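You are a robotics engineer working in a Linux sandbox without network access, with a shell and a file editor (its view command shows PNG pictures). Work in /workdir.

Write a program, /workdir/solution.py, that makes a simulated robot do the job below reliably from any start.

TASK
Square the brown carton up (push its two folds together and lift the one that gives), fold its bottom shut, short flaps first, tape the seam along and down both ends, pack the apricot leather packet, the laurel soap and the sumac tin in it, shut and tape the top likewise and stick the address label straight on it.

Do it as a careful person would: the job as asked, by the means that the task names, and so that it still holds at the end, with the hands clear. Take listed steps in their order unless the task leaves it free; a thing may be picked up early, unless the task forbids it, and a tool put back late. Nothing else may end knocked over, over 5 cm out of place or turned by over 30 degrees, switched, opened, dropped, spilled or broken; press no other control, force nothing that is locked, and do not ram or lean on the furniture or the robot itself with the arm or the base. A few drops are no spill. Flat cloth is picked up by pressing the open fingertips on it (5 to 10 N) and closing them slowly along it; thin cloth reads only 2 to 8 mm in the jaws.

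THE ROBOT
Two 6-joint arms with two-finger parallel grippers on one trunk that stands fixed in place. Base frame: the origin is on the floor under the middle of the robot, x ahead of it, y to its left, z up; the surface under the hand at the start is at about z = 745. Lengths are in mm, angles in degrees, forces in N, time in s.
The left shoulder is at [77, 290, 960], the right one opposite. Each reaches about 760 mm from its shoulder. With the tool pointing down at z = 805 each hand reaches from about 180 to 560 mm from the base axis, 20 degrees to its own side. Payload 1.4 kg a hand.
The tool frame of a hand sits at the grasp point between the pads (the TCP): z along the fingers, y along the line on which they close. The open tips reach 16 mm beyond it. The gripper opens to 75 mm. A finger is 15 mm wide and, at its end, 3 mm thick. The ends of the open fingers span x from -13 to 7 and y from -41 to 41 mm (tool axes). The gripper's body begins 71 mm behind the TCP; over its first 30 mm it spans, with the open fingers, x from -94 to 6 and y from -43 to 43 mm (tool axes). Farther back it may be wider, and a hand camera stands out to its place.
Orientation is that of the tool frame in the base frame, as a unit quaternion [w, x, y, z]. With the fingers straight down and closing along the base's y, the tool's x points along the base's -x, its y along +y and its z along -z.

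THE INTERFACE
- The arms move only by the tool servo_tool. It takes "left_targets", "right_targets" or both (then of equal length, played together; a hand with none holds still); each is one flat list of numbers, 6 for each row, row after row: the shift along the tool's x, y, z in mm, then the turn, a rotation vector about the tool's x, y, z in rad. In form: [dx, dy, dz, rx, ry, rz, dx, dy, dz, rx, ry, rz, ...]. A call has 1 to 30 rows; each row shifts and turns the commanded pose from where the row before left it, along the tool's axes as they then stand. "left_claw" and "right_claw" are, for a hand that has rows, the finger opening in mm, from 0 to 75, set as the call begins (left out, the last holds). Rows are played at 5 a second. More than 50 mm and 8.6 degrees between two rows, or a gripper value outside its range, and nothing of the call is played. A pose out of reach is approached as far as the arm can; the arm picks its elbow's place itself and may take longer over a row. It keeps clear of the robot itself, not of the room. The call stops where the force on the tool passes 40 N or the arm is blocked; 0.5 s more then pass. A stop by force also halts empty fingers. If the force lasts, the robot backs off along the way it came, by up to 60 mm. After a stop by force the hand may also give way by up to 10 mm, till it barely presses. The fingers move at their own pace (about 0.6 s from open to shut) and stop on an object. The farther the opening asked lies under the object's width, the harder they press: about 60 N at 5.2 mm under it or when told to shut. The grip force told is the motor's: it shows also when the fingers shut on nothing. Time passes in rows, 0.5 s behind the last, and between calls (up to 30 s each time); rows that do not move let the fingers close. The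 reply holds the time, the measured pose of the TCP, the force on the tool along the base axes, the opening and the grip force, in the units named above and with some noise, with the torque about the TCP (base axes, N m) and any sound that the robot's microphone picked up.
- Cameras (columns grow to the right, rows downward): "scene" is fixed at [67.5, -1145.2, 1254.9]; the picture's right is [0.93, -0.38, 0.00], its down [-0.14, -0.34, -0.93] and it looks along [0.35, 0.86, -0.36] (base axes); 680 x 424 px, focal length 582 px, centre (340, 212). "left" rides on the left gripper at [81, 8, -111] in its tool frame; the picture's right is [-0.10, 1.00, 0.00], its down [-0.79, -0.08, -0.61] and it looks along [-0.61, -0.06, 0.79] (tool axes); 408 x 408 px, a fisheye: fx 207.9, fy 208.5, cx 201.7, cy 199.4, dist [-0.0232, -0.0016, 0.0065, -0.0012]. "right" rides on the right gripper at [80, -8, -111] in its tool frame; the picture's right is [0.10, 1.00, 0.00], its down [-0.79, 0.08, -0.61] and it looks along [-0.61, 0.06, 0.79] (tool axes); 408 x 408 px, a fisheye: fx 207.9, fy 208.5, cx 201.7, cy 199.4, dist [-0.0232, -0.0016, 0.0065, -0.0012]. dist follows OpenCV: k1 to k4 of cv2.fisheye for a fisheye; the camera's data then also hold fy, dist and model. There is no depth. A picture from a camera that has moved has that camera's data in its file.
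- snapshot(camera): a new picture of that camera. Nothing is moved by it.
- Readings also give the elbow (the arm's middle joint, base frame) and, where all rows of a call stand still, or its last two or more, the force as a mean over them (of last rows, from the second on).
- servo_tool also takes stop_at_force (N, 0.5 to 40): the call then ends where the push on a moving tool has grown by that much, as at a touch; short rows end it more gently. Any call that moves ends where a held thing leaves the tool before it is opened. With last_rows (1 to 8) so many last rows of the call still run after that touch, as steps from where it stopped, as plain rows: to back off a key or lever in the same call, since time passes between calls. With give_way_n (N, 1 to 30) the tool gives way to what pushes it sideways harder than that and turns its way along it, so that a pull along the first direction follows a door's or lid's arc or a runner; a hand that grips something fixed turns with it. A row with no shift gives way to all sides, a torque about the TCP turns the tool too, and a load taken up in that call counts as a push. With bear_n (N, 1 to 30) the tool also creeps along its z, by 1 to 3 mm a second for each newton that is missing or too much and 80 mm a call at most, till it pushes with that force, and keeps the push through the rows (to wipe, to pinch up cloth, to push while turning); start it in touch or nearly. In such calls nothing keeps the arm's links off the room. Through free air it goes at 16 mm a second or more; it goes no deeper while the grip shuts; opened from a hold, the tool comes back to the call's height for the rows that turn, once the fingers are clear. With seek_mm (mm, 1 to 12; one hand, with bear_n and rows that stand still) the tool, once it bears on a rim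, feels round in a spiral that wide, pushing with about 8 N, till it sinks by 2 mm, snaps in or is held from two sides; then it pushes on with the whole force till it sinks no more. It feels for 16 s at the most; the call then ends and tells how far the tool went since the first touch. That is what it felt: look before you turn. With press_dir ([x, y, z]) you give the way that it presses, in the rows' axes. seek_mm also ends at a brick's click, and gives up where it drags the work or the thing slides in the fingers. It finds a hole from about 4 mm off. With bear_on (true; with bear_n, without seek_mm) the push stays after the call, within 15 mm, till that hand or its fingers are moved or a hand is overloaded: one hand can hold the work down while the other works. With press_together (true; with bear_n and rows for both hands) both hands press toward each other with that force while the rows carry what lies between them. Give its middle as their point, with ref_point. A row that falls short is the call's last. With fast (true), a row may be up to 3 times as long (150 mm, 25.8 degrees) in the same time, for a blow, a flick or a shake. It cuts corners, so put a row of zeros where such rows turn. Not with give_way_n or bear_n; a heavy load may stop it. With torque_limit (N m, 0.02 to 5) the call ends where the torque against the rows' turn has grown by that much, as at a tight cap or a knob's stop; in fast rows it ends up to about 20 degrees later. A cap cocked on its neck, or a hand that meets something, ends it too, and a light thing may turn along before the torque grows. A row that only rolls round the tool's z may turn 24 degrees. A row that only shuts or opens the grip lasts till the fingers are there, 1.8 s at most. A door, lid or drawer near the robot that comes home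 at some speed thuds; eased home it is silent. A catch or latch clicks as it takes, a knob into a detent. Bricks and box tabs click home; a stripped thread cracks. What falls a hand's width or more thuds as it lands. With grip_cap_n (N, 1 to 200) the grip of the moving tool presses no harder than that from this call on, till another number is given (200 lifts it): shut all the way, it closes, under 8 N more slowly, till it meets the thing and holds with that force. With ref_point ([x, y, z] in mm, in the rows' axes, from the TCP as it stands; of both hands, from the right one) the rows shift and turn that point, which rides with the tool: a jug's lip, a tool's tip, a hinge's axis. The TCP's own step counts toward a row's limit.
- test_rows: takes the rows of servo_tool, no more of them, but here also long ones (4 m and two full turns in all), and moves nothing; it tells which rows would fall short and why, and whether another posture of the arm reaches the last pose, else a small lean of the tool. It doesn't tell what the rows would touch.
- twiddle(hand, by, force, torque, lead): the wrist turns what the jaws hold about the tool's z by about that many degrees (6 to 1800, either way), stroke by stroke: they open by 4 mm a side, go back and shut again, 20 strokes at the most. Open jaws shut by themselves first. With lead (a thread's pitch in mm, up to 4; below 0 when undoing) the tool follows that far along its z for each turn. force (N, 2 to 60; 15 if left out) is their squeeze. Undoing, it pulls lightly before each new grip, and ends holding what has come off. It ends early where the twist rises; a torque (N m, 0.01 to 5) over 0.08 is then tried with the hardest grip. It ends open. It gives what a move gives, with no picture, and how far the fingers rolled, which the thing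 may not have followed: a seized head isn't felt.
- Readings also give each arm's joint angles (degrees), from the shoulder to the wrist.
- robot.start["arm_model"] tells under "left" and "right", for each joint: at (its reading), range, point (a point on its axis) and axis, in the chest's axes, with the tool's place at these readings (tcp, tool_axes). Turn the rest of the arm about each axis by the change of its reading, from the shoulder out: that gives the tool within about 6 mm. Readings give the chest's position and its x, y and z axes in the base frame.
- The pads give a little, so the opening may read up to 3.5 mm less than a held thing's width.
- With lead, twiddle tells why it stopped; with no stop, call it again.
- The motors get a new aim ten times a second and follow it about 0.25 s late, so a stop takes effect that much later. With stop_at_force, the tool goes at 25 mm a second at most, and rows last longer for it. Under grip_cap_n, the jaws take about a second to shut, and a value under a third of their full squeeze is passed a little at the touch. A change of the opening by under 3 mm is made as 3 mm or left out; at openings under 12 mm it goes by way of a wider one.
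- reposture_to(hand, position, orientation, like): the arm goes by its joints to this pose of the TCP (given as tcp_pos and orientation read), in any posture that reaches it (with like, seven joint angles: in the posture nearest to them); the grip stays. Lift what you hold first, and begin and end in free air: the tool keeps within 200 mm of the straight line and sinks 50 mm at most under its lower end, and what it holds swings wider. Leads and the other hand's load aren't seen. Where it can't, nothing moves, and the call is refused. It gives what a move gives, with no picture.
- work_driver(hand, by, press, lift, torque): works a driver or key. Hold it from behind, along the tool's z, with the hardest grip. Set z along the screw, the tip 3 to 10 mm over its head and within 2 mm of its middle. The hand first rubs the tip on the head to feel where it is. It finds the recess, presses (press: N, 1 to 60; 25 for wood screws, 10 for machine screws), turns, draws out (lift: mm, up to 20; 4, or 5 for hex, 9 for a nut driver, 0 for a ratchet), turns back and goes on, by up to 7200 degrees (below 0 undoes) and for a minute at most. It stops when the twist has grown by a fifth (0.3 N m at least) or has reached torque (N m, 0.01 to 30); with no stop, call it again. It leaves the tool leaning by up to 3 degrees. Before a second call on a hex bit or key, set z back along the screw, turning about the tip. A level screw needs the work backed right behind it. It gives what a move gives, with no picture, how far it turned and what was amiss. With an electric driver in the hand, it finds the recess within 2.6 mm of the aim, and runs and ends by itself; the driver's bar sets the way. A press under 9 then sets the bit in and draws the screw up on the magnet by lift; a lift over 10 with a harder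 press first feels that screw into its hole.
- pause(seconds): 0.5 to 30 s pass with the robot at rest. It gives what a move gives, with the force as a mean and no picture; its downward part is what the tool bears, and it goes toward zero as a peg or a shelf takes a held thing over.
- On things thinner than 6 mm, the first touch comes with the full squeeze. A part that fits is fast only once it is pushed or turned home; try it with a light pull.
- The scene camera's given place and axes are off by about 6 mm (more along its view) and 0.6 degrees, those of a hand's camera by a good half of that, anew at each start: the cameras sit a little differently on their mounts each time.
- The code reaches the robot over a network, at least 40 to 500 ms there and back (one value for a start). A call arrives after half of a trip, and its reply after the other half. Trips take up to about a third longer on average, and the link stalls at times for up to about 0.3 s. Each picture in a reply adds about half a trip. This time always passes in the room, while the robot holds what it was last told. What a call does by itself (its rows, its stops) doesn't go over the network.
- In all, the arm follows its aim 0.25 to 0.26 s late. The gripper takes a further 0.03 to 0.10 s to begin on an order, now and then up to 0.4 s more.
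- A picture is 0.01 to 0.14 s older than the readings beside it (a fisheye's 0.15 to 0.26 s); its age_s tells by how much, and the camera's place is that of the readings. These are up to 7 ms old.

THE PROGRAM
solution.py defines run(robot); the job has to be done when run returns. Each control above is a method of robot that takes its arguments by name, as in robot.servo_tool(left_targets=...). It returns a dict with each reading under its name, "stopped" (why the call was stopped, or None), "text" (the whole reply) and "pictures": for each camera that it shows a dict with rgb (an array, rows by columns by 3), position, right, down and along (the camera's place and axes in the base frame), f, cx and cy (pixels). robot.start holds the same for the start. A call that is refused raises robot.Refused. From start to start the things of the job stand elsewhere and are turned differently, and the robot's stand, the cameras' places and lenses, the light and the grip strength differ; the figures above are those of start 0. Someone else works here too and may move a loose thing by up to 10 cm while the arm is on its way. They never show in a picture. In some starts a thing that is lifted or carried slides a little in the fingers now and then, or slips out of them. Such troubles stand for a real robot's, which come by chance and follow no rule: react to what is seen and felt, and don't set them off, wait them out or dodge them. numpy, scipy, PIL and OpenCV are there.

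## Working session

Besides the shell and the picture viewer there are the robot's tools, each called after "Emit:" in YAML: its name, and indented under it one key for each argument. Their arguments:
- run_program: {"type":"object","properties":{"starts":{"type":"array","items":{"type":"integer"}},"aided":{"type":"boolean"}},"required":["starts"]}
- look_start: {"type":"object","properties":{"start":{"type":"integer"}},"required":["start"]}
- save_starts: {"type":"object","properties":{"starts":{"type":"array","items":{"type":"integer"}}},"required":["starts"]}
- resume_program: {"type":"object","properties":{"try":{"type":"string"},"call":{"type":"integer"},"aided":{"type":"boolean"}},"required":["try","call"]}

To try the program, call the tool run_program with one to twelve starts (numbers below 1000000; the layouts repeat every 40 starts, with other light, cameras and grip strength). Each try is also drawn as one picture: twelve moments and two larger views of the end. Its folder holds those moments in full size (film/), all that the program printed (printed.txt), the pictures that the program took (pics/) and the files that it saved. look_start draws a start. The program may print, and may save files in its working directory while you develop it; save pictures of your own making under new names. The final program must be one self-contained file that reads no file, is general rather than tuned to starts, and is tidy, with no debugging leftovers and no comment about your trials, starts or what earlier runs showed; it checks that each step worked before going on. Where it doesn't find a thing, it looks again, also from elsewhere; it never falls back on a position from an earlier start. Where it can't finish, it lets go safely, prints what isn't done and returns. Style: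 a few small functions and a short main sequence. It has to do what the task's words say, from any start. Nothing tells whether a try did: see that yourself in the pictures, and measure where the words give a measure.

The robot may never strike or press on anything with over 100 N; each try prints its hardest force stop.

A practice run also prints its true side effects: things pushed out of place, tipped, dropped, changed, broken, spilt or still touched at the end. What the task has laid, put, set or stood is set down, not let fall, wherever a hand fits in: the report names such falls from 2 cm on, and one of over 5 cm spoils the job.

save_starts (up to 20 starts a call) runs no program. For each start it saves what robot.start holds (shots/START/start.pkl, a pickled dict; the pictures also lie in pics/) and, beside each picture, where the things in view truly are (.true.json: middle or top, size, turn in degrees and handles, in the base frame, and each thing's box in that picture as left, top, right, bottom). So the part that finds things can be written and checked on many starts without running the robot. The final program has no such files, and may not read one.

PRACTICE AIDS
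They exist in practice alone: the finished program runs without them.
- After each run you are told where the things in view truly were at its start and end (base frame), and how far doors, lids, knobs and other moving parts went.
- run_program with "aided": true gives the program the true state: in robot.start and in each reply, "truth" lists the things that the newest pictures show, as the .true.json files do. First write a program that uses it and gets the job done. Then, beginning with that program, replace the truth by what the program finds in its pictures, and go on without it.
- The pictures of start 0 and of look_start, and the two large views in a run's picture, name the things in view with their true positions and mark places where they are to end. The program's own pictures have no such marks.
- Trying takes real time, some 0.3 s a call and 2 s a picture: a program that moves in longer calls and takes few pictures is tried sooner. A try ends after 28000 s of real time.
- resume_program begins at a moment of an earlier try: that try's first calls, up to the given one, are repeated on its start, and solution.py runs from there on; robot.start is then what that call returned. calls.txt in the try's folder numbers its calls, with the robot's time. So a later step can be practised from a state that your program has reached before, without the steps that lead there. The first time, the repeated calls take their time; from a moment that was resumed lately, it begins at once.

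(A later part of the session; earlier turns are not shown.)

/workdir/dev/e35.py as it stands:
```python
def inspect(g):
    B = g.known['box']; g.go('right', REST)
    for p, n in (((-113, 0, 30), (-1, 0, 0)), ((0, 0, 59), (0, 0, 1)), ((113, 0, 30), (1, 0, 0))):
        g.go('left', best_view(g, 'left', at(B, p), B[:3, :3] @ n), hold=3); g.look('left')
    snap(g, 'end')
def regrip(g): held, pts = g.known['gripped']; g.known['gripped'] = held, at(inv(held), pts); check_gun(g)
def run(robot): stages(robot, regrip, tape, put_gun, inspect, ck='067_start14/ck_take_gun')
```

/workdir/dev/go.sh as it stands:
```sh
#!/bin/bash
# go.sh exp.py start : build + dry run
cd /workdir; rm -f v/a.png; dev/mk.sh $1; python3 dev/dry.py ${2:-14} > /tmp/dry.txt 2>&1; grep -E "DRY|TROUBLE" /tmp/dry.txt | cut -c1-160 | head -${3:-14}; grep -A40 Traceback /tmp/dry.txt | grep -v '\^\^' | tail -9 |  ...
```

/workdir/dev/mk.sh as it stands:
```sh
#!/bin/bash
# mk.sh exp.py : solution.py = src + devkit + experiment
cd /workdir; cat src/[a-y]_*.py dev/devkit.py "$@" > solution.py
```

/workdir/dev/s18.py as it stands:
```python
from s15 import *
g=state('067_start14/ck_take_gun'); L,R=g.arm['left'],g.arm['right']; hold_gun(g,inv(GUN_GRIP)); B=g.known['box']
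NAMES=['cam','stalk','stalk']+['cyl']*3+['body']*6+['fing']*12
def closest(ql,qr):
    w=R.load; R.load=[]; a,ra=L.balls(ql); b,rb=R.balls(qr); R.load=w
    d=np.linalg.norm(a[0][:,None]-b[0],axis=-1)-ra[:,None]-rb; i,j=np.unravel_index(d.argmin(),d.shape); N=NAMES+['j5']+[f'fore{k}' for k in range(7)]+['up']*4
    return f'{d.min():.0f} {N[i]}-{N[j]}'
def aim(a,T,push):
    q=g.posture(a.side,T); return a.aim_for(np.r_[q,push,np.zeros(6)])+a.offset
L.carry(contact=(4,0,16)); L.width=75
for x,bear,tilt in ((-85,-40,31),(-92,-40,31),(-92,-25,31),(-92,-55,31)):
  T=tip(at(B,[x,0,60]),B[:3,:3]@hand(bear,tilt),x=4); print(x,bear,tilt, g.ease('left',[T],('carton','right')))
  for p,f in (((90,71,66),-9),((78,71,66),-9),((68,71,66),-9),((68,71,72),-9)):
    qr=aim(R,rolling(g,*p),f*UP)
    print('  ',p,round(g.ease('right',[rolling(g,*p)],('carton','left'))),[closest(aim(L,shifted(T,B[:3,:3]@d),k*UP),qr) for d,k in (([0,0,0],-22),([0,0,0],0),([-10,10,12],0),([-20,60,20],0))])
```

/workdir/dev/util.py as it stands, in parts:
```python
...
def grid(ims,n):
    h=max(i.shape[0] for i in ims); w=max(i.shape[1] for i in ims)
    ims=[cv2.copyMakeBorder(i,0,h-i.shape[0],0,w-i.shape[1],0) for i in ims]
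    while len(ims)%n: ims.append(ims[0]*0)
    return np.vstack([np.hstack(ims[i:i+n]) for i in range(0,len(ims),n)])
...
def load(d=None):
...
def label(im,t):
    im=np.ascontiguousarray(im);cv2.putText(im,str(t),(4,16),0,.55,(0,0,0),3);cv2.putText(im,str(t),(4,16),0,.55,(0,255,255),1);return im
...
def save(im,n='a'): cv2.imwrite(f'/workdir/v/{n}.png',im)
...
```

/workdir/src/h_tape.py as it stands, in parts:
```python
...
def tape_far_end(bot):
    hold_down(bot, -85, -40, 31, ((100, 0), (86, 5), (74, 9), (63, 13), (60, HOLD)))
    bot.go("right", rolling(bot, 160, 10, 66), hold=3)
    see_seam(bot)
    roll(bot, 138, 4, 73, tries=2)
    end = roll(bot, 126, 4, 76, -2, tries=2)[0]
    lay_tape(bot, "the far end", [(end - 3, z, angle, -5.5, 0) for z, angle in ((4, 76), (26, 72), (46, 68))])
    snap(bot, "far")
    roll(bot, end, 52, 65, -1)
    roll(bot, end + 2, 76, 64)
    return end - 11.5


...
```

Emit:
resume_program:
  try: "067_start14"
  call: 230
  aided: true

```text
start 14: the program ran to its end; ended at 778 s after 82 calls; force stops 0; side effects: parcel front bottom is still touched; picture: runs/070_start14/film.png
truly, at the start (base frame, mm): apricot leather packet middle [402.0, 390.0, 760.0], turned -170.0 degrees; brown carton inside top [446.0, -24.0, 823.0], turned -90.0 degrees; laurel soap middle [360.0, -362.0, 766.0], turned -90.0 degrees; sumac tin middle [460.0, -366.0, 763.0], turned -94.0 degrees; address label middle [427.0, 255.0, 825.0], turned -170.0 degrees; brown carton back bottom flap middle [402.0, -174.0, 756.0], turned to 0.0 degrees (shut 90.0, open 0.0); brown carton right bottom flap middle [406.0, -209.0, 749.0], turned to -0.0 degrees (shut 90.0, open 0.0); brown carton left bottom flap middle [406.0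, 11.0, 753.0], turned to 0.0 degrees (shut 90.0, open 0.0); label feeder middle [433.0, 222.0, 787.0], turned -170.0 degrees; brown carton front bottom flap middle [402.0, -24.0, 747.0], turned to 0.0 degrees (shut 90.0, open 0.0); brown carton back wall middle [496.0, -173.0, 756.0], turned to 178.0 degrees (shut 90.0, open 0.0); brown carton right wall middle [496.0, -209.0, 749.0], turned to 2.0 degrees (shut 90.0, open 0.0); brown carton left wall middle [495.0, 12.0, 753.0], turned to 2.0 degrees (shut 90.0, open 0.0); label tray middle [420.0, 297.0, 751.0], turned -170.0 degrees; brown carton back top flap middle [590.0, -173.0, 756.0], turned to 0.0 degrees (shut 90.0, open 0.0); brown carton right top flap middle [586.0, -208.0, 749.0], turned to -0.0 degrees (shut 90.0, open 0.0)
truly, at the end (base frame, mm): brown carton middle [460.0, -128.0, 876.0], turned 38.0 degrees; apricot leather packet middle [402.0, 391.0, 760.0], turned -169.0 degrees; brown carton inside top [413.0, -67.0, 926.0], turned 38.0 degrees; laurel soap middle [360.0, -362.0, 766.0], turned -90.0 degrees; sumac tin middle [460.0, -366.0, 763.0], turned -94.0 degrees; address label middle [427.0, 255.0, 825.0], turned -169.0 degrees; brown carton front bottom flap middle [441.0, -103.0, 954.0], turned to 54.4 degrees (shut 90.0, open 0.0); brown carton right bottom flap middle [473.0, -19.0, 926.0], turned to 93.0 degrees (shut 90.0, open 0.0); brown carton back bottom flap middle [390.0, -27.0, 955.0], turned to 53.5 degrees (shut 90.0, open 0.0); brown carton right wall middle [504.0, 3.0, 876.0], turned to 87.4 degrees (shut 90.0, open 0.0); brown carton left bottom flap middle [358.0, -112.0, 929.0], turned to 89.5 degrees (shut 90.0, open 0.0); brown carton back wall middle [371.0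, -2.0, 876.0], turned to 92.6 degrees (shut 90.0, open 0.0); brown carton left wall middle [327.0, -134.0, 876.0], turned to 87.4 degrees (shut 90.0, open 0.0); brown carton front top flap middle [460.0, -127.0, 783.0], turned to 1.1 degrees (shut 90.0, open 0.0); brown carton left top flap middle [327.0, -134.0, 787.0], turned to 0.0 degrees (shut 90.0, open 0.0); red tape gun middle [418.0, -492.0, 779.0], turned -3.0 degrees
truly, parts that move: brown carton back bottom flap turns from 90 (shut) to 0 (open) degrees: 0 at the start, 0 to 91 on the way, 53.5 at the end; brown carton right bottom flap turns from 90 (shut) to 0 (open) degrees: -0 at the start, -0 to 103.6 on the way, 93 at the end; brown carton left bottom flap turns from 90 (shut) to 0 (open) degrees: 0 at the start, 0 to 98.2 on the way, 89.5 at the end; brown carton front bottom flap turns from 90 (shut) to 0 (open) degrees: 0 at the start, 0 to 58.2 on the way, 54.4 at the end; brown carton back wall turns from 90 (shut) to 0 (open) degrees: 178 at the start, 90.2 to 178 on the way, 92.6 at the end; brown carton right wall turns from 90 (shut) to 0 (open) degrees: 2 at the start, 2 to 88.1 on the way, 87.4 at the end; brown carton left wall turns from 90 (shut) to 0 (open) degrees: 2 at the start, 2 to 89.8 on the way, 87.4 at the end; brown carton back top flap turns from 90 (shut) to 0 (open) degrees: 0 at the start, -0.2 to 6.2 on the way, 0.8 at the end
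122.6    2.9   31.7] [ 8.   0.7 -2.2]
278 [-121.9   27.5   39. ] [-122.8    2.    28.7] [ 6.8  0.1 -1.2]
279 [-121.9    6.5   40. ] [-123.3    1.7   10.8] [ 7.5  0.4 -1.8]
280 [-121.9    6.5   40. ] [-123.5    1.9    7.6] [ 8.   0.4 -2.3]
no tape is laid on the near end
281 near l [409. -61. 929.] e[ -5.   4. -10.] a4 P[ -4.    0.9 -18.4] w75 r [ 259. -102.  887.] e[-3.  7.  4.] a2 P[ 7.6  2.3 -2.3] w22
     Bb91 Bt3 C[ 411 -141  876]y15t90 Fb43 Ft0 Lb98 Rb104 e gun[ 194 -117 1009]y18t92
282 [-127.9    4.5   43. ] [-129.8   -4.9    5.5] [ 3.3  1.5 -3.4]
283 [-127.9  -28.5   46. ] [-129.7   -5.3  -30. ] [ 2.1  1.3 -2.1]
284 [-127.9  -28.5   46. ] [-129.5    0.1  -30.5] [ 1.   0.4 -0.8]
285 [-125.9  -28.5   52. ] [-137.5   15.   -24.6] [ 5.2  0.8 -3.7]
286 [-127.9  -28.5   57. ] [-143.9   16.9  -19.1] [ 4.3 -1.1 -2.9]
287 [-129.9  -28.5   62. ] [-148.3   13.4  -10.6] [ 5.5 -0.2 -5.9]
288 [-132.9  -28.5   68. ] [-155.5   14.6   -5.3] [ 6.   1.  -8.7]
289 [-148.9  -22.5   68. ] [-155.3   -4.5  -10.4] [ 1.9  0.5 -5.3]
290 cut l [410. -61. 929.] e[ -3.   4. -10.] a4 P[ -2.1   1.6 -18.2] w75 r [ 230. -116.  869.] e[-11.  18.  12.] a4 P[ 1.7  0.9 -5.3] w22
     Bt2 C[ 412 -142  876]y15t90 Fb37 Ft1 e gun[ 234 -118 1011]y25t93
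checkpoint tape at call 292
292  l [355.  69. 992.] e[-0. -3.  4.] a1 P[ 0.5  0.1 -0.5] w75 r [ 233. -128.  862.] e[-8.  6.  6.] a2 P[ 1.6  2.1 -5.1] w22
     B90 Bb56 C[409 -47 930]y25t116 Fb43 L90 Lb90 Rb93 e gun[ 238 -124 1005]y19t91
slid [8.4 1. ]
297 over l [355.  70. 992.] e[-0. -3.  4.] a0 P[ 0.5  0.1 -0.5] w75 r [ 530. -558.  787.] e[-0.  4. -7.] a1 P[-2.7  0.5  1.6] w22
     C[408 -47 930]y25t116 Rt0 e gun[ 415 -490  787]y-3t1
300 down l [355.  70. 992.] e[-1. -3.  4.] a0 P[ 0.5  0.1 -0.5] w75 r [ 347. -515.  768.] e[ 2. -0.  3.] a1 P[-0.1 -0.1 -0.1] w22
     e gun[ 417 -492  780]y-3t2
checkpoint put_gun at call 302
302  l [355.  70. 992.] e[-1. -3.  4.] a0 P[ 0.5  0.1 -0.5] w75 r [ 347. -513.  836.] e[2. 2. 0.] a1 P[-1.3 -0.2  1.4] w50
     e gun[ 418 -492  779]y-3t0
view score 1.07 [ 78.  24.  91.  33. 152.  52.]
view score 1.07 [ 49.  39.  51.  70.  59. -83.]
view score 0.99 [ 27.  59.  43.  42.  13. -54.]
312 end l [490. -91. 985.] e[-6. -1.  6.] a1 P[-0.   1.1 -0.6] w75 r [ 382. -368. 1003.] e[2. 0. 1.] a0 P[ 0.1 -0.2 -1.1] w50
     B93 Bb54 C[ 460 -128  876]y38t90 Fb54 L87 R87
checkpoint inspect at call 312
312  l [490. -91. 985.] e[-6. -1.  6.] a1 P[-0.   1.1 -0.6] w75 r [ 382. -368. 1003.] e[2. 0. 1.] a0 P[ 0.1 -0.2 -1.1] w50
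```

```bash
cd /workdir; cat runs/070_start14/printed.txt | cut -c1-190 | head -70
```

```text
slid [-0.2 -0.5]
checkpoint regrip at call 231
231  l [ 319.    7. 1109.] e[-2.  3.  2.] a0 P[ 0.6 -0.7 -1.2] w28 r [ 482. -228.  924.] e[-1. -0. -4.] a1 P[ 1.   0.9 -1.4] w22
      soap[ 360 -362  766]y-90t0 B92 Bb53 Bt-0 C[ 407 -146  876]y15t90 Fb53 Ft2 L88 Lb90 Lt0 Rb93 acket[402 391 760]y-169t0 c tin[ 460 -366  763]y-94t0 e gun[ 445 -227 1063]y17t91 label[427 
slid [ 4.5 -0.3]
      fit [241] [-2.7  4.  -0.2  1.9] 0.59
242 [138   4  73] [134.7   0.1   2.3] [ 0.4  0.2 -0.6]
243 [138   4  73] [138.    0.3   4.2] [ 0.5  0.3 -0.8]
244 [126   4  76] [127.8   1.5   3.4] [-1.6  0.3 -1. ]
245 [126   4  76] [127.7   1.8   2.5] [-2.  -0.2 -0.2]
246 [124.7   4.   76. ] [124.9   2.5   3.8] [-5.2 -0.1 -0.8]
247 [124.7   4.   76. ] [124.3   1.1   3.3] [-5.  -0.1 -0.8]
248 [124.7  26.   72. ] [123.4  -4.7  19.7] [-4.9  0.4 -1. ]
  call 249 heard: rip
249 [124.7  26.   72. ] [124.   -6.3  20.9] [-5.6  0.1  0.7]
  call 250 heard: rip
250 [124.7  46.   68. ] [123.8  -2.9  38.7] [-5.2  0.7 -0.2]
251 [124.7  46.   68. ] [123.7  -1.3  44.6] [-5.6  0.4  0.2]
252 far l [295. -88. 935.] e[-6. 10. -2.] a5 P[  4.1  -0.9 -27.6] w75 r [500. -45. 924.] e[ 1. -6. -7.] a1 P[-5.5 -1.   0.2] w22
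     B91 Bb90 Bt5 C[ 409 -139  876]y15t90 Ft-1 L89 Lb92 e gun[ 503  -31 1071]y13t90
253 [127.7  52.   65. ] [125.9   2.6  48.8] [-0.7  0.4 -0.3]
254 [129.7  76.   64. ] [127.7   2.8  72.5] [ 1.1  0.8 -1.7]
255 [104.2  80.   65. ] [101.8   0.7  77.3] [ 0.6  0.5 -1.2]
256 [104.2  80.   65. ] [105.4   0.7  80.7] [ 0.   0.1 -0.3]
257 [104.2  71.   65. ] [99.9  0.1 69. ] [ 0.5  0.4 -2.6]
258 [104.2  69.   65. ] [98.9 -0.6 69.1] [-0.2  0.7 -8.4]
259 [76.2 69.  66. ] [71.7  1.7 68.8] [ -0.7   0.7 -10.6]
no tape is laid on the top
slid [4.5 1.6]
263 [40. 69. 50.] [39.  -0.2 69.8] [  1.4   1.3 -10. ]
  call 264 heard: snap
264 [-30.  69.  42.] [-30.6  -1.   70.6] [  2.7   2.  -10.6]
265 [-101.   69.   42.] [-100.7    0.4   70. ] [  1.8   1.3 -10. ]
no tape is laid on the top
270 [-108.    69.5   41. ] [-114.5   -2.5   65.9] [ 5.2  3.  -6.3]
271 [-130.    67.5   40. ] [-133.1    0.8   64.4] [ 1.3  0.2 -0.6]
272 [-130.    48.5   39. ] [-129.5    0.8   48.1] [ 0.1 -0.5  0.1]
273 [-127.    48.5   39. ] [-124.     2.    48.8] [ 0.5 -1.2  0.5]
274 [-127.    48.5   39. ] [-123.9    0.5   49.9] [ 0.9 -1.   0.2]
275 [-121.9   48.5   39. ] [-123.     0.3   46.8] [ 6.4 -0.3 -0.8]
276 [-121.9   48.5   39. ] [-122.8    0.1   47.4] [ 7.  -0.1 -1.4]
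277 [-121.9   27.5   39. ] [-122.6    2.9   31.7] [ 8.   0.7 -2.2]
278 [-121.9   27.5   39. ] [-122.8    2.    28.7] [ 6.8  0.1 -1.2]
279 [-121.9    6.5   40. ] [-123.3    1.7   10.8] [ 7.5  0.4 -1.8]
280 [-121.9    6.5   40. ] [-123.5    1.9    7.6] [ 8.   0.4 -2.3]
no tape is laid on the near end
281 near l [409. -61. 929.] e[ -5.   4. -10.] a4 P[ -4.    0.9 -18.4] w75 r [ 259. -102.  887.] e[-3.  7.  4.] a2 P[ 7.6  2.3 -2.3] w22
     Bb91 Bt3 C[ 411 -141  876]y15t90 Fb43 Ft0 Lb98 Rb104 e gun[ 194 -117 1009]y18t92
282 [-127.9    4.5   43. ] [-129.8   -4.9    5.5] [ 3.3  1.5 -3.4]
283 [-127.9  -28.5   46. ] [-129.7   -5.3  -30. ] [ 2.1  1.3 -2.1]
284 [-127.9  -28.5   46. ] [-129.5    0.1  -30.5] [ 1.   0.4 -0.8]
285 [-125.9  -28.5   52. ] [-137.5   15.   -24.6] [ 5.2  0.8 -3.7]
286 [-127.9  -28.5   57. ] [-143.9   16.9  -19.1] [ 4.3 -1.1 -2.9]
287 [-129.9  -28.5   62. ] [-148.3   13.4  -10.6] [ 5.5 -0.2 -5.9]
288 [-132.9  -28.5   68. ] [-155.5   14.6   -5.3] [ 6.   1.  -8.7]
289 [-148.9  -22.5   68. ] [-155.3   -4.5  -10.4] [ 1.9  0.5 -5.3]
290 cut l [410. -61. 929.] e[ -3.   4. -10.] a4 P[ -2.1   1.6 -18.2] w75 r [ 230. -116.  869.] e[-11.  18.  12.] a4 P[ 1.7  0.9 -5.3] w22
     Bt2 C[ 412 -142  876]y15t90 Fb37 Ft1 e gun[ 234 -118 1011]y25t93
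checkpoint tape at call 292
292  l [355.  69. 992.] e[-0. -3.  4.] a1 P[ 0.5  0.1 -0.5] w75 r [ 233. -128.  862.] e[-8.  6.  6.] a2 P[ 1.6  2.1 -5.1] w22
     B90 Bb56 C[409 -47 930]y25t116 Fb43 L90 Lb90 Rb93 e gun[ 238 -124 1005]y19t91
slid [8.4 1. ]
297 over l [355.  70. 992.] e[-0. -3.  4.] a0 P[ 0.5  0.1 -0.5] w75 r [ 530. -558.  787.] e[-0.  4. -7.] a1 P[-2.7  0.5  1.6] w22
     C[408 -47 930]y25t116 Rt0 e gun[ 415 -490  787]y-3t1
300 down l [355.  70. 992.] e[-1. -3.  4.] a0 P[ 0.5  0.1 -0.5] w75 r [ 347. -515.  768.] e[ 2. -0.  3.] a1 P[-0.1 -0.1 -0.1] w22
     e gun[ 417 -492  780]y-3t2
checkpoint put_gun at call 302
302  l [355.  70. 992.] e[-1. -3.  4.] a0 P[ 0.5  0.1 -0.5] w75 r [ 347. -513.  836.] e[2. 2. 0.] a1 P[-1.3 -0.2  1.4] w50
     e gun[ 418 -492  779]y-3t0
view score 1.07 [ 78.  24.  91.  33. 152.  52.]
```

View /workdir/runs/070_start14/film.png

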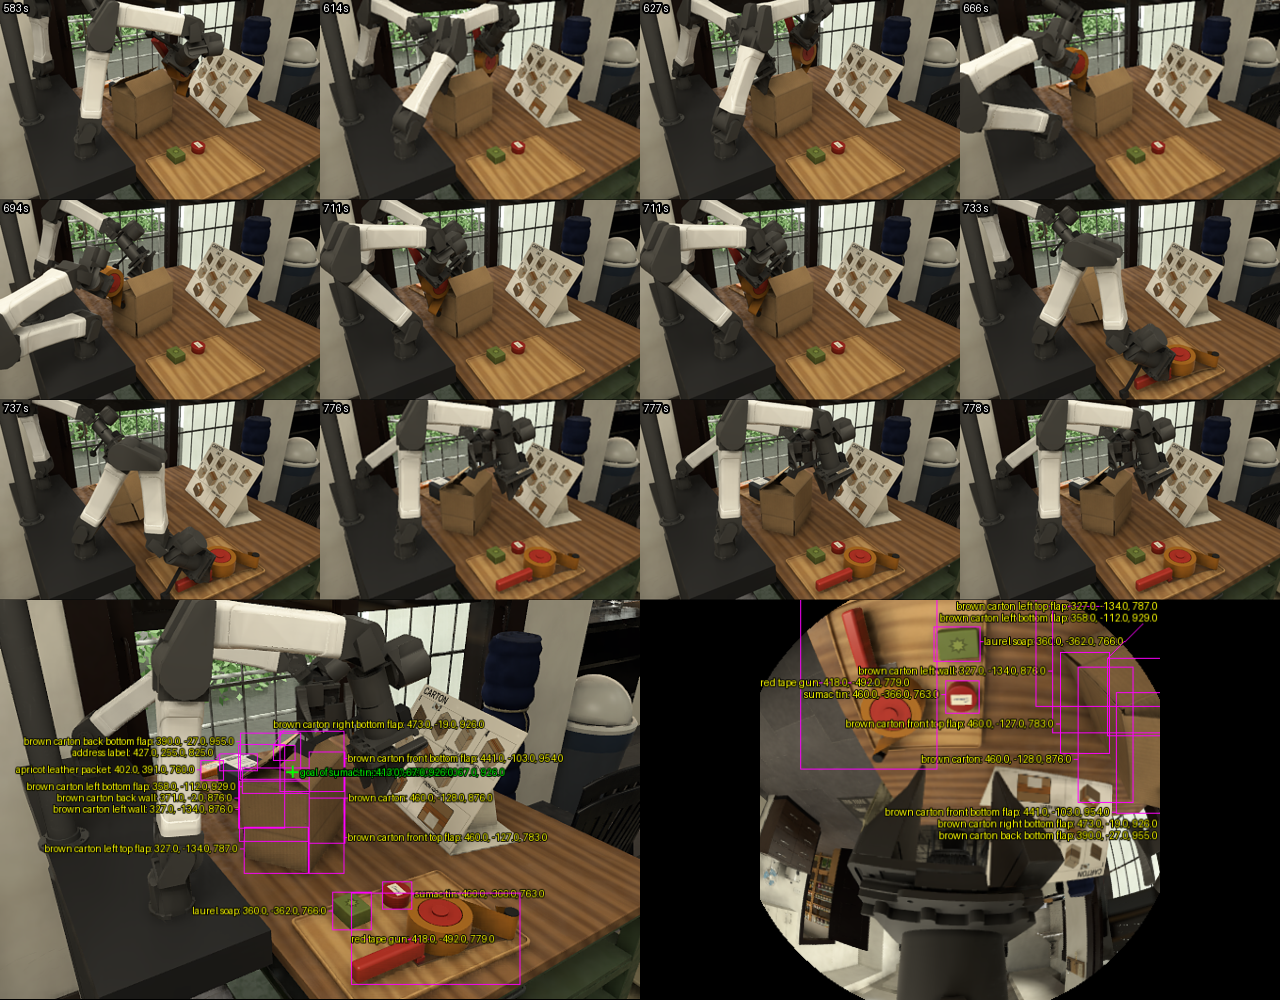

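```bash
cd /workdir/dev; sed -i 's/for x,bear,tilt in ((-85,-40,31).*/for x,bear,tilt in ((-78,-25,31),(-80,-15,31),(-80,-15,25),(-76,-30,28)):/' s18.py; sed -i 's/for p,f in (((90,71,66),-9),/for p,f in (((126,4,76),0),((124,46,68),0),((104,80,65),0),/' s18.py; python3 s18.py; grep -n "hold\| far " ../runs/069_start14/printed.txt | cut -c1-170 | head
```

```text
-78 -25 31 91.41680849356203
   (126, 4, 76) 32 ['93 j5-up', '52 j5-fore5', '57 j5-up', '100 j5-up']
   (124, 46, 68) 59 ['125 fore0-fore4', '76 j5-fore4', '75 j5-fore4', '116 j5-fore4']
   (104, 80, 65) 59 ['116 fore0-body', '83 j5-body', '92 j5-body', '114 j5-cam']
   (78, 71, 66) 67 ['86 fore0-body', '46 body-fing', '51 body-fing', '78 body-fing']
   (68, 71, 66) 68 ['78 fore0-body', '38 body-fing', '43 body-fing', '69 body-fing']
   (68, 71, 72) 34 ['100 fore0-body', '60 body-fing', '65 body-fing', '89 body-fing']
-80 -15 31 69.11308771755418
   (126, 4, 76) 32 ['82 j5-up', '44 j5-fore5', '46 j5-up', '90 j5-up']
   (124, 46, 68) 59 ['111 fore0-fore4', '69 j5-fore4', '68 j5-fore4', '108 j5-fore4']
   (104, 80, 65) 59 ['112 fore0-body', '88 fore0-cam', '87 j5-fore4', '118 j5-cam']
   (78, 71, 66) 67 ['81 fore0-body', '50 body-fing', '53 body-fing', '76 body-fing']
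   (68, 71, 66) 68 ['72 fore0-body', '42 body-fing', '46 body-fing', '67 body-fing']
   (68, 71, 72) 34 ['96 fore0-body', '64 body-fing', '69 body-fing', '89 body-fing']
-80 -15 25 51.90095129224446
   (126, 4, 76) 32 ['80 fore0-up', '42 j5-fore4', '46 j5-fore5', '91 j5-up']
   (124, 46, 68) 59 ['104 fore0-fore4', '69 j5-fore3', '67 j5-fore4', '104 j5-fore4']
   (104, 80, 65) 59 ['91 fore0-body', '68 j5-body', '72 fore0-cam', '99 j5-body']
   (78, 71, 66) 67 ['58 fore0-body', '37 j5-body', '45 body-fing', '65 body-fing']
   (68, 71, 66) 68 ['50 fore0-body', '27 j5-body', '38 body-fing', '56 body-fing']
   (68, 71, 72) 34 ['73 fore0-body', '52 j5-body', '60 body-fing', '78 body-fing']
-76 -30 28 88.96808407038766
   (126, 4, 76) 32 ['99 j5-up', '54 j5-fore4', '58 j5-fore5', '104 j5-up']
   (124, 46, 68) 59 ['122 fore0-body', '78 j5-fore3', '77 j5-fore4', '112 j5-cam']
   (104, 80, 65) 59 ['105 fore0-body', '70 j5-body', '79 j5-body', '103 j5-cam']
   (78, 71, 66) 67 ['75 fore0-body', '40 body-fing', '43 body-fing', '69 body-fing']
   (68, 71, 66) 68 ['67 fore0-fing', '32 body-fing', '35 body-fing', '61 body-fing']
   (68, 71, 72) 34 ['89 fore0-fing', '54 body-fing', '57 body-fing', '80 body-fing']
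5:hold 0 [-73.6   0.   60. ] [  0.2  -0.  -22.1]
6:hold 3.5 [-72.    0.4  61.2] [  3.5   0.1 -21.8]
7:hold -3.5 [-76.1  -1.   60.3] [ -2.9   0.  -22.5]
8:hold 0 [-75.2  -0.9  61.4] [  0.6  -0.2 -22.7]
23:256 far l [313. -96. 937.] e[-1. -1. -0.] a0 P[  2.2   0.6 -22. ] w75 r [500. -52. 928.] e[ 1. -8. -7.] a1 P[-5.1  0.  -0.8] w22
34:  call 264 STOP ['left hand out of reach, approached as far as the arm can: row 3 (row 3: the arm would meet the other arm; short by 19.0 mm and 4.0 degrees)']
35:  call 265 STOP ['left hand out of reach, approached as far as the arm can: row 1 (row 1: the arm would meet the other arm; short by 19.0 mm and 1.0 degrees)']
37:  call 267 STOP ['right hand out of reach, approached as far as the arm can: row 1 (row 1: the arm would meet the other arm; short by 6.0 mm and 1.0 degrees)']
```

```bash
cd /workdir; sed -i 's/hold_down(bot, -85, -40, 31, ((100/hold_down(bot, -78, -25, 31, ((100/' src/h_tape.py; dev/go.sh dev/e35.py 14
```

```text
built
```

Emit:
resume_program:
  try: "067_start14"
  call: 230
  aided: true

```text
start 14: the program ran to its end; ended at 782 s after 82 calls; force stops 0; side effects: none; picture: runs/071_start14/film.png
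truly, at the start (base frame, mm): apricot leather packet middle [402.0, 390.0, 760.0], turned -170.0 degrees; brown carton inside top [446.0, -24.0, 823.0], turned -90.0 degrees; laurel soap middle [360.0, -362.0, 766.0], turned -90.0 degrees; sumac tin middle [460.0, -366.0, 763.0], turned -94.0 degrees; address label middle [427.0, 255.0, 825.0], turned -170.0 degrees; brown carton back bottom flap middle [402.0, -174.0, 756.0], turned to 0.0 degrees (shut 90.0, open 0.0); brown carton right bottom flap middle [406.0, -209.0, 749.0], turned to -0.0 degrees (shut 90.0, open 0.0); brown carton left bottom flap middle [406.0, 11.0, 753.0], turned to 0.0 degrees (shut 90.0, open 0.0); label feeder middle [433.0, 222.0, 787.0], turned -170.0 degrees; brown carton front bottom flap middle [402.0, -24.0, 747.0], turned to 0.0 degrees (shut 90.0, open 0.0); brown carton back wall middle [496.0, -173.0, 756.0], turned to 178.0 degrees (shut 90.0, open 0.0); brown carton right wall middle [496.0, -209.0, 749.0], turned to 2.0 degrees (shut 90.0, open 0.0); brown carton left wall middle [495.0, 12.0, 753.0], turned to 2.0 degrees (shut 90.0, open 0.0); label tray middle [420.0, 297.0, 751.0], turned -170.0 degrees; brown carton back top flap middle [590.0, -173.0, 756.0], turned to 0.0 degrees (shut 90.0, open 0.0); brown carton right top flap middle [586.0, -208.0, 749.0], turned to -0.0 degrees (shut 90.0, open 0.0)
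truly, at the end (base frame, mm): brown carton middle [468.0, -136.0, 876.0], turned 23.0 degrees; apricot leather packet middle [402.0, 391.0, 760.0], turned -169.0 degrees; brown carton inside top [438.0, -65.0, 926.0], turned 23.0 degrees; laurel soap middle [360.0, -362.0, 766.0], turned -90.0 degrees; sumac tin middle [460.0, -366.0, 763.0], turned -94.0 degrees; address label middle [427.0, 255.0, 825.0], turned -169.0 degrees; brown carton right bottom flap middle [508.0, -34.0, 926.0], turned to 93.3 degrees (shut 90.0, open 0.0); brown carton front bottom flap middle [453.0, -101.0, 932.0], turned to 90.3 degrees (shut 90.0, open 0.0); brown carton back bottom flap middle [429.0, -27.0, 932.0], turned to 90.4 degrees (shut 90.0, open 0.0); brown carton right wall middle [544.0, -20.0, 876.0], turned to 87.4 degrees (shut 90.0, open 0.0); brown carton back wall middle [414.0, 8.0, 876.0], turned to 92.6 degrees (shut 90.0, open 0.0); brown carton left bottom flap middle [373.0, -94.0, 928.0], turned to 90.7 degrees (shut 90.0, open 0.0); brown carton left wall middle [338.0, -108.0, 876.0], turned to 87.4 degrees (shut 90.0, open 0.0); brown carton front top flap middle [467.0, -135.0, 783.0], turned to 1.2 degrees (shut 90.0, open 0.0); red tape gun middle [419.0, -493.0, 779.0], turned -3.0 degrees; brown carton left top flap middle [338.0, -108.0, 787.0], turned to 0.0 degrees (shut 90.0, open 0.0)
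truly, parts that move: brown carton back bottom flap turns from 90 (shut) to 0 (open) degrees: 0 at the start, 0 to 90.4 on the way, 90.4 at the end; brown carton right bottom flap turns from 90 (shut) to 0 (open) degrees: -0 at the start, -0 to 93.4 on the way, 93.3 at the end; brown carton left bottom flap turns from 90 (shut) to 0 (open) degrees: 0 at the start, 0 to 90.8 on the way, 90.7 at the end; brown carton front bottom flap turns from 90 (shut) to 0 (open) degrees: 0 at the start, 0 to 90.3 on the way, 90.3 at the end; brown carton back wall turns from 90 (shut) to 0 (open) degrees: 178 at the start, 92.5 to 178 on the way, 92.6 at the end; brown carton right wall turns from 90 (shut) to 0 (open) degrees: 2 at the start, 2 to 87.4 on the way, 87.4 at the end; brown carton left wall turns from 90 (shut) to 0 (open) degrees: 2 at the start, 2 to 87.5 on the way, 87.4 at the end; brown carton back top flap turns from 90 (shut) to 0 (open) degrees: 0 at the start, -0.2 to 2.2 on the way, 0.4 at the end

  call 279 heard: rip
279 [-128.1    2.6   40. ] [-129.6    2.     8.9] [ 7.3  0.3 -1.8]
280 [-128.1    2.6   40. ] [-129.7    1.1    2.8] [ 6.3 -0.5 -0.9]
281 near l [410. -67. 933.] e[ -6.   3. -11.] a2 P[ -2.5   0.4 -20.4] w75 r [ 256. -109.  886.] e[-4.  9.  5.] a2 P[ 6.2  1.1 -0.9] w22
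     Bt1 C[ 407 -144  876]y15t90 e gun[ 191 -123 1005]y18t91
282 [-134.1    0.6   43. ] [-138.3   -8.1   -1.9] [ 3.9  2.4 -4.2]
283 [-134.1  -32.4   46. ] [-138.6   -2.7  -35.5] [ 2.9  1.9 -3.2]
284 [-134.1  -32.4   46. ] [-136.4    1.9  -33.4] [ 1.9  0.8 -1.9]
285 [-132.1  -32.4   52. ] [-143.    16.4  -26.8] [ 4.2 -0.3 -2.9]
286 [-134.1  -32.4   57. ] [-149.4   16.4  -21.5] [ 3.6 -2.1 -2.4]
287 [-136.1  -32.4   62. ] [-154.4   13.9  -13.4] [ 4.8 -1.1 -5.4]
288 [-139.1  -32.4   68. ] [-161.    13.    -8.2] [ 5.7  0.7 -8.1]
289 [-155.1  -26.4   68. ] [-165.    -6.3  -16.4] [ 2.2  1.4 -6.5]
290 cut l [411. -67. 932.] e[ -6.   3. -11.] a2 P[ -0.6   1.1 -20.1] w75 r [ 224. -124.  867.] e[-14.  16.  10.] a4 P[ 1.8  1.9 -6.5] w22
     Ft1 e gun[ 231 -125 1009]y27t94
checkpoint tape at call 292
292  l [359.  67. 995.] e[ 0. -1.  3.] a0 P[ 0.3 -0.1 -0.3] w75 r [ 227. -132.  863.] e[-11.   8.   6.] a2 P[ 1.6  2.4 -6. ] w22
     Bt0 C[ 413 -145  876]y16t90 e gun[ 234 -129 1005]y23t93 eeder[433 223 787]y-169t0
  call 293 STOP ["right hand out of reach, approached as far as the arm can: row 18 (row 18: the arm can't take that pose from this posture; short by 14.0 mm and 4.0 degrees)"]
  call 293 heard: snap
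slid [2.7 0.7]
297 over l [358.  67. 995.] e[ 0. -1.  2.] a0 P[ 0.2 -0.  -0.1] w75 r [ 530. -558.  788.] e[-0.  4. -6.] a1 P[-2.2  0.2  1.5] w22
     C[ 468 -136  876]y23t90 e gun[ 415 -490  787]y-3t1
300 down l [358.  68. 995.] e[ 0. -1.  2.] a0 P[ 0.2 -0.  -0.1] w75 r [ 348. -516.  769.] e[ 2. -1.  3.] a1 P[ 0.2 -0.2 -1.2] w22
     e gun[ 418 -492  780]y-3t1
checkpoint put_gun at call 302
302  l [358.  68. 995.] e[ 0. -1.  2.] a0 P[ 0.2 -0.  -0.1] w75 r [ 347. -512.  834.] e[ 2.  2. -1.] a1 P[-1.  -0.2  1.1] w50
     e gun[ 419 -493  779]y-3t0
view score 1.07 [ 75.  28.  82.  45. 153.  62.]
view score 1.07 [  50.   34.   59.   72.   60. -101.]
view score 0.88 [ 23.  45.  81. -21.  14. -23.]
312 end l [511. -59. 985.] e[-1.  0. -1.] a0 P[-0.   0.2  1.9] w75 r [ 382. -367. 1004.] e[2. 1. 2.] a1 P[ 0.2 -0.4 -1.6] w50
     R87
checkpoint inspect at call 312
312  l [511. -59. 985.] e[-1.  0. -1.] a0 P[-0.   0.2  1.9] w75 r [ 382. -367. 1004.] e[2. 1. 2.] a1 P[ 0.2 -0.4 -1.6] w50
```

```bash
cd /workdir; cat runs/071_start14/printed.txt | cut -c1-150 | sed -n 4,58p; cd dev; python3 -c "
from util import *
import inspect
print(inspect.getsource(sheet))"
```

```text
      soap[ 360 -362  766]y-90t0 B92 Bb53 Bt-0 C[ 407 -146  876]y15t90 Fb53 Ft2 L88 Lb90 Lt0 Rb93 acket[402 391 760]y-169t0 c tin[ 460 -366  763]y-94t
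slid [ 0.  -0.5]
      fit [241] [-1.  -0.7 -0.1  6.3] 0.58
242 [138   4  73] [135.8   1.2   2.8] [ 0.1 -0.1  0. ]
243 [138   4  73] [136.9   0.2   2.6] [ 0.1 -0.1  0.1]
244 [126   4  76] [124.6  -0.7   3.3] [-1.5  0.5 -1. ]
245 [126   4  76] [124.6   0.9   3.3] [-1.7  0.  -0.2]
246 [121.6   4.   76. ] [120.3   1.6   3.1] [-5.3 -0.1 -0.3]
247 [121.6   4.   76. ] [120.5   1.3   3.1] [-5.3 -0.4  0.2]
  call 248 heard: rip
248 [121.6  26.   72. ] [119.7  -5.3  20.9] [-5.3  0.4 -0.3]
249 [121.6  26.   72. ] [120.   -6.5  24.4] [-4.8  1.2 -1. ]
  call 250 heard: rip
250 [121.6  46.   68. ] [120.3  -2.4  38.3] [-5.1  0.9 -0.2]
251 [121.6  46.   68. ] [120.4  -1.6  44.6] [-5.1  1.  -0.1]
252 far l [307. -96. 939.] e[-1.  0.  2.] a0 P[  2.4   0.4 -22.6] w75 r [500. -50. 928.] e[ 1. -9. -8.] a2 P[-5.2 -0.3 -0.1] w22
     B93 Bb90 Bt2 C[ 407 -143  876]y15t90 Fb90 Ft-0 L87 Lb91 e gun[ 503  -34 1075]y14t90
253 [124.6  52.   65. ] [122.7   4.1  46.7] [-0.8  0.4 -0.3]
254 [126.6  76.   64. ] [125.7   5.3  72.5] [ 0.5  0.3 -0.8]
255 [101.1  80.   65. ] [96.3  1.7 77.6] [ 0.6  0.4 -0.8]
256 [101.1  80.   65. ] [102.9   0.5  81.5] [ 0.6  0.5 -1.3]
  call 257 heard: rip
257 [101.1  71.   65. ] [95.8  0.4 65.1] [-0.1 -0.4 -1. ]
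258 [101.1  65.1  65. ] [97.1  2.4 65.9] [-0.5  0.3 -7.9]
  call 259 heard: rip
259 [73.1 65.1 66. ] [65.7  0.  65.1] [-1.1  0.2 -9.5]
slid [-0.1  0.6]
  call 263 heard: rip, rip
263 [40.  65.1 50. ] [39.6 -2.8 65.6] [ 0.4  0.8 -8.9]
  call 264 heard: rip, rip
264 [-30.   65.1  42. ] [-28.8  -2.5  67.3] [  2.2   2.  -10.3]
  call 265 heard: rip, rip
265 [-101.    65.1   42. ] [-99.7  -1.9  66.1] [  2.5   2.3 -10.7]
270 [-108.    65.6   41. ] [-109.4    2.2   67. ] [ 3.6  2.3 -5.4]
271 [-130.    63.6   40. ] [-133.8    1.3   58.9] [ 1.4  0.5 -0.9]
272 [-130.    44.6   39. ] [-130.9    2.9   44.3] [ 1.2  0.1 -1.2]
273 [-127.    44.6   39. ] [-130.1    1.2   41.2] [ 3.3  0.5 -1.6]
274 [-127.    44.6   39. ] [-130.1    0.3   43.2] [ 3.5  0.5 -1.8]
  call 275 heard: rip
275 [-128.1   44.6   39. ] [-129.     0.9   47.3] [ 9.4  1.7 -3.9]
276 [-128.1   44.6   39. ] [-128.8    1.3   46.7] [ 9.5  1.7 -3.9]
  call 277 heard: rip
277 [-128.1   23.6   39. ] [-129.     2.6   30.8] [ 9.   1.5 -3.5]
278 [-128.1   23.6   39. ] [-129.     1.2   24.3] [ 6.5 -0.  -0.9]
  call 279 heard: rip
279 [-128.1    2.6   40. ] [-129.6    2.     8.9] [ 7.3  0.3 -1.8]
280 [-128.1    2.6   40. ] [-129.7    1.1    2.8] [ 6.3 -0.5 -0.9]
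281 near l [410. -67. 933.] e[ -6.   3. -11.] a2 P[ -2.5   0.4 -20.4] w75 r [ 256. -109.  886.] e[-4.  9.  5.] a2 P[ 6.2  1.1 -0.9] w22
     Bt1 C[ 407 -144  876]y15t90 e gun[ 191 -123 1005]y18t91
282 [-134.1    0.6   43. ] [-138.3   -8.1   -1.9] [ 3.9  2.4 -4.2]
283 [-134.1  -32.4   46. ] [-138.6   -2.7  -35.5] [ 2.9  1.9 -3.2]
284 [-134.1  -32.4   46. ] [-136.4    1.9  -33.4] [ 1.9  0.8 -1.9]
285 [-132.1  -32.4   52. ] [-143.    16.4  -26.8] [ 4.2 -0.3 -2.9]
286 [-134.1  -32.4   57. ] [-149.4   16.4  -21.5] [ 3.6 -2.1 -2.4]
287 [-136.1  -32.4   62. ] [-154.4   13.9  -13.4] [ 4.8 -1.1 -5.4]
def sheet(d=None,n=4,crop=(100,60,560,424),f=.8,sel=None,name='a'):
    V,_,_=load(d);ims=[]
    for v in (V if sel is None else V[sel]):
        if v.arm is None: im=v.rgb[crop[1]:crop[3],crop[0]:crop[2],::-1]
        else: im=v.rgb[:crop[3]-crop[1],:,::-1]
        ims.append(label(cv2.resize(im,None,fx=f,fy=f,interpolation=cv2.INTER_AREA if f<1 else cv2.INTER_CUBIC),f"{v.n} {getattr(v,'tag','')}"))
    save(grid(ims,n),name)
```

```bash
cd /workdir/dev; python3 -c "
from util import *
V,_,_=load(); ims=[]
for v in V[-10:]:
    if v.arm is None: im=cv2.resize(v.rgb[40:312,140:412,::-1],None,fx=1.5,fy=1.5,interpolation=cv2.INTER_CUBIC)
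    else: im=v.rgb[:,:,::-1].copy()
    ims.append(label(np.ascontiguousarray(im),f'{v.n} {getattr(v,\"tag\",\"\")}'))
save(grid([ims[i] for i in (0,1,5,6,7,8)],3))"
```

```text
(no output)
```

View /workdir/v/a.png

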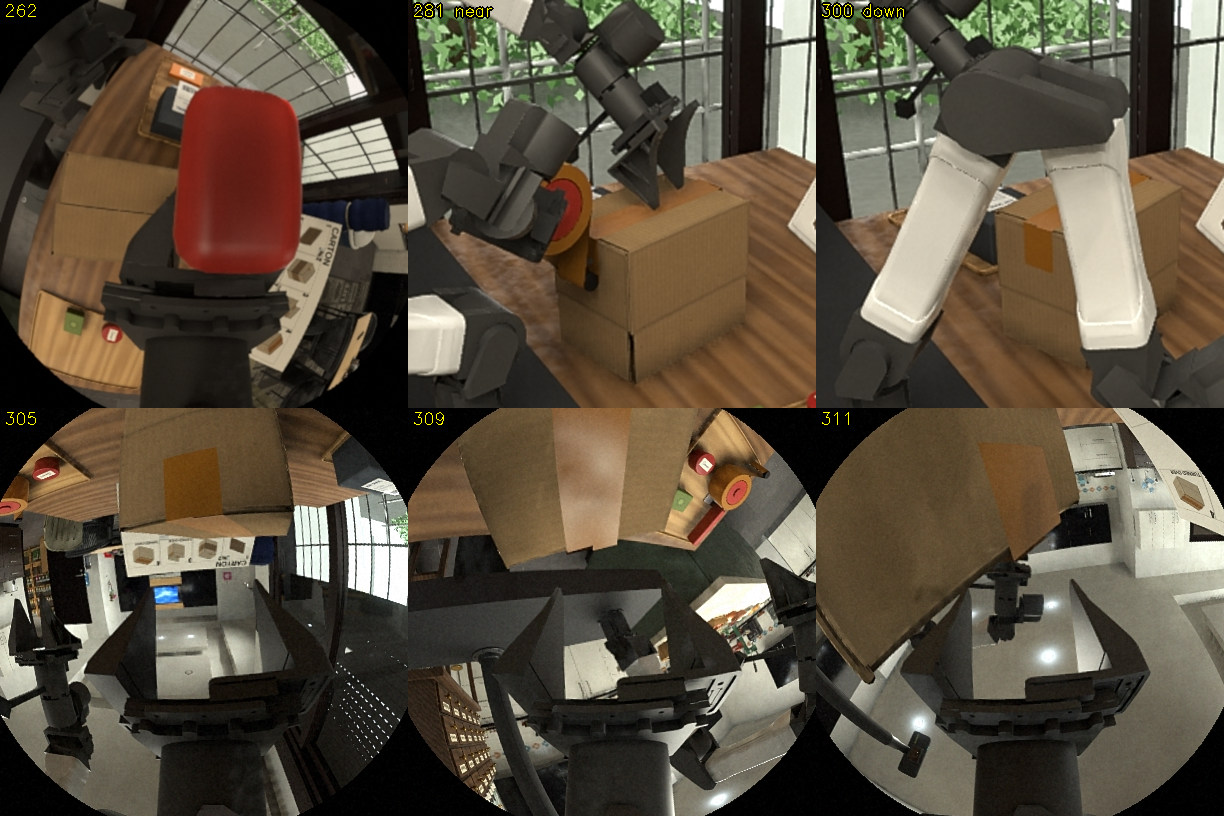

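```bash
cd /workdir/runs; for r in 062 064 065; do echo == $r; grep -v "^     " ${r}_start14/printed.txt | cut -c1-130 | grep -B3 -A2 "snap" | head -30; done
```

```text
== 062
330 (-125, 4, 42) r [ 311. -100.  875.] e[-3. -2. -6.] a1 P[ 4.2  1.3 -1. ] w22
checkpoint tape2 at call 330
330  r [ 311. -100.  875.] e[-3. -2. -6.] a1 P[ 4.2  1.3 -1. ] w22
  call 331 heard: snap
332 (-125.0, 4, 50) r [309. -97. 877.] e[-5.  1. -4.] a1 P[ 3.   1.4 -1.2] w22
334 (-129.8, 4, 58) r [302. -94. 883.] e[-7.  5.  2.] a2 P[ 3.2  1.4 -2.2] w22
== 064
  call 332 heard: snap, rip
332 (-128, 10, 42) roller [-127.    -1.9    8.2] alpha 42 P [ 7.6  0.5 -0.8]
  call 333 heard: rip
== 065
348 away l [455. -60. 932.] e[ 1.  0. -5.] a1 P[ -0.4   0.4 -19.6] w75 r [ 288. -104.  885.] e[-4. -0. -1.] a1 P[ 1.7  1.7 -1.7] w
  call 350 heard: snap
354 off l [448. -52. 993.] e[ 1. -1. -0.] a1 P[-0.   0.1  0.4] w75 r [ 478. -258.  912.] e[-8.  1. -5.] a2 P[ 0.8  0.1 -0.3] w22
view score 1.07 [ 68.  26.  84.  30. 138.  52.]
```

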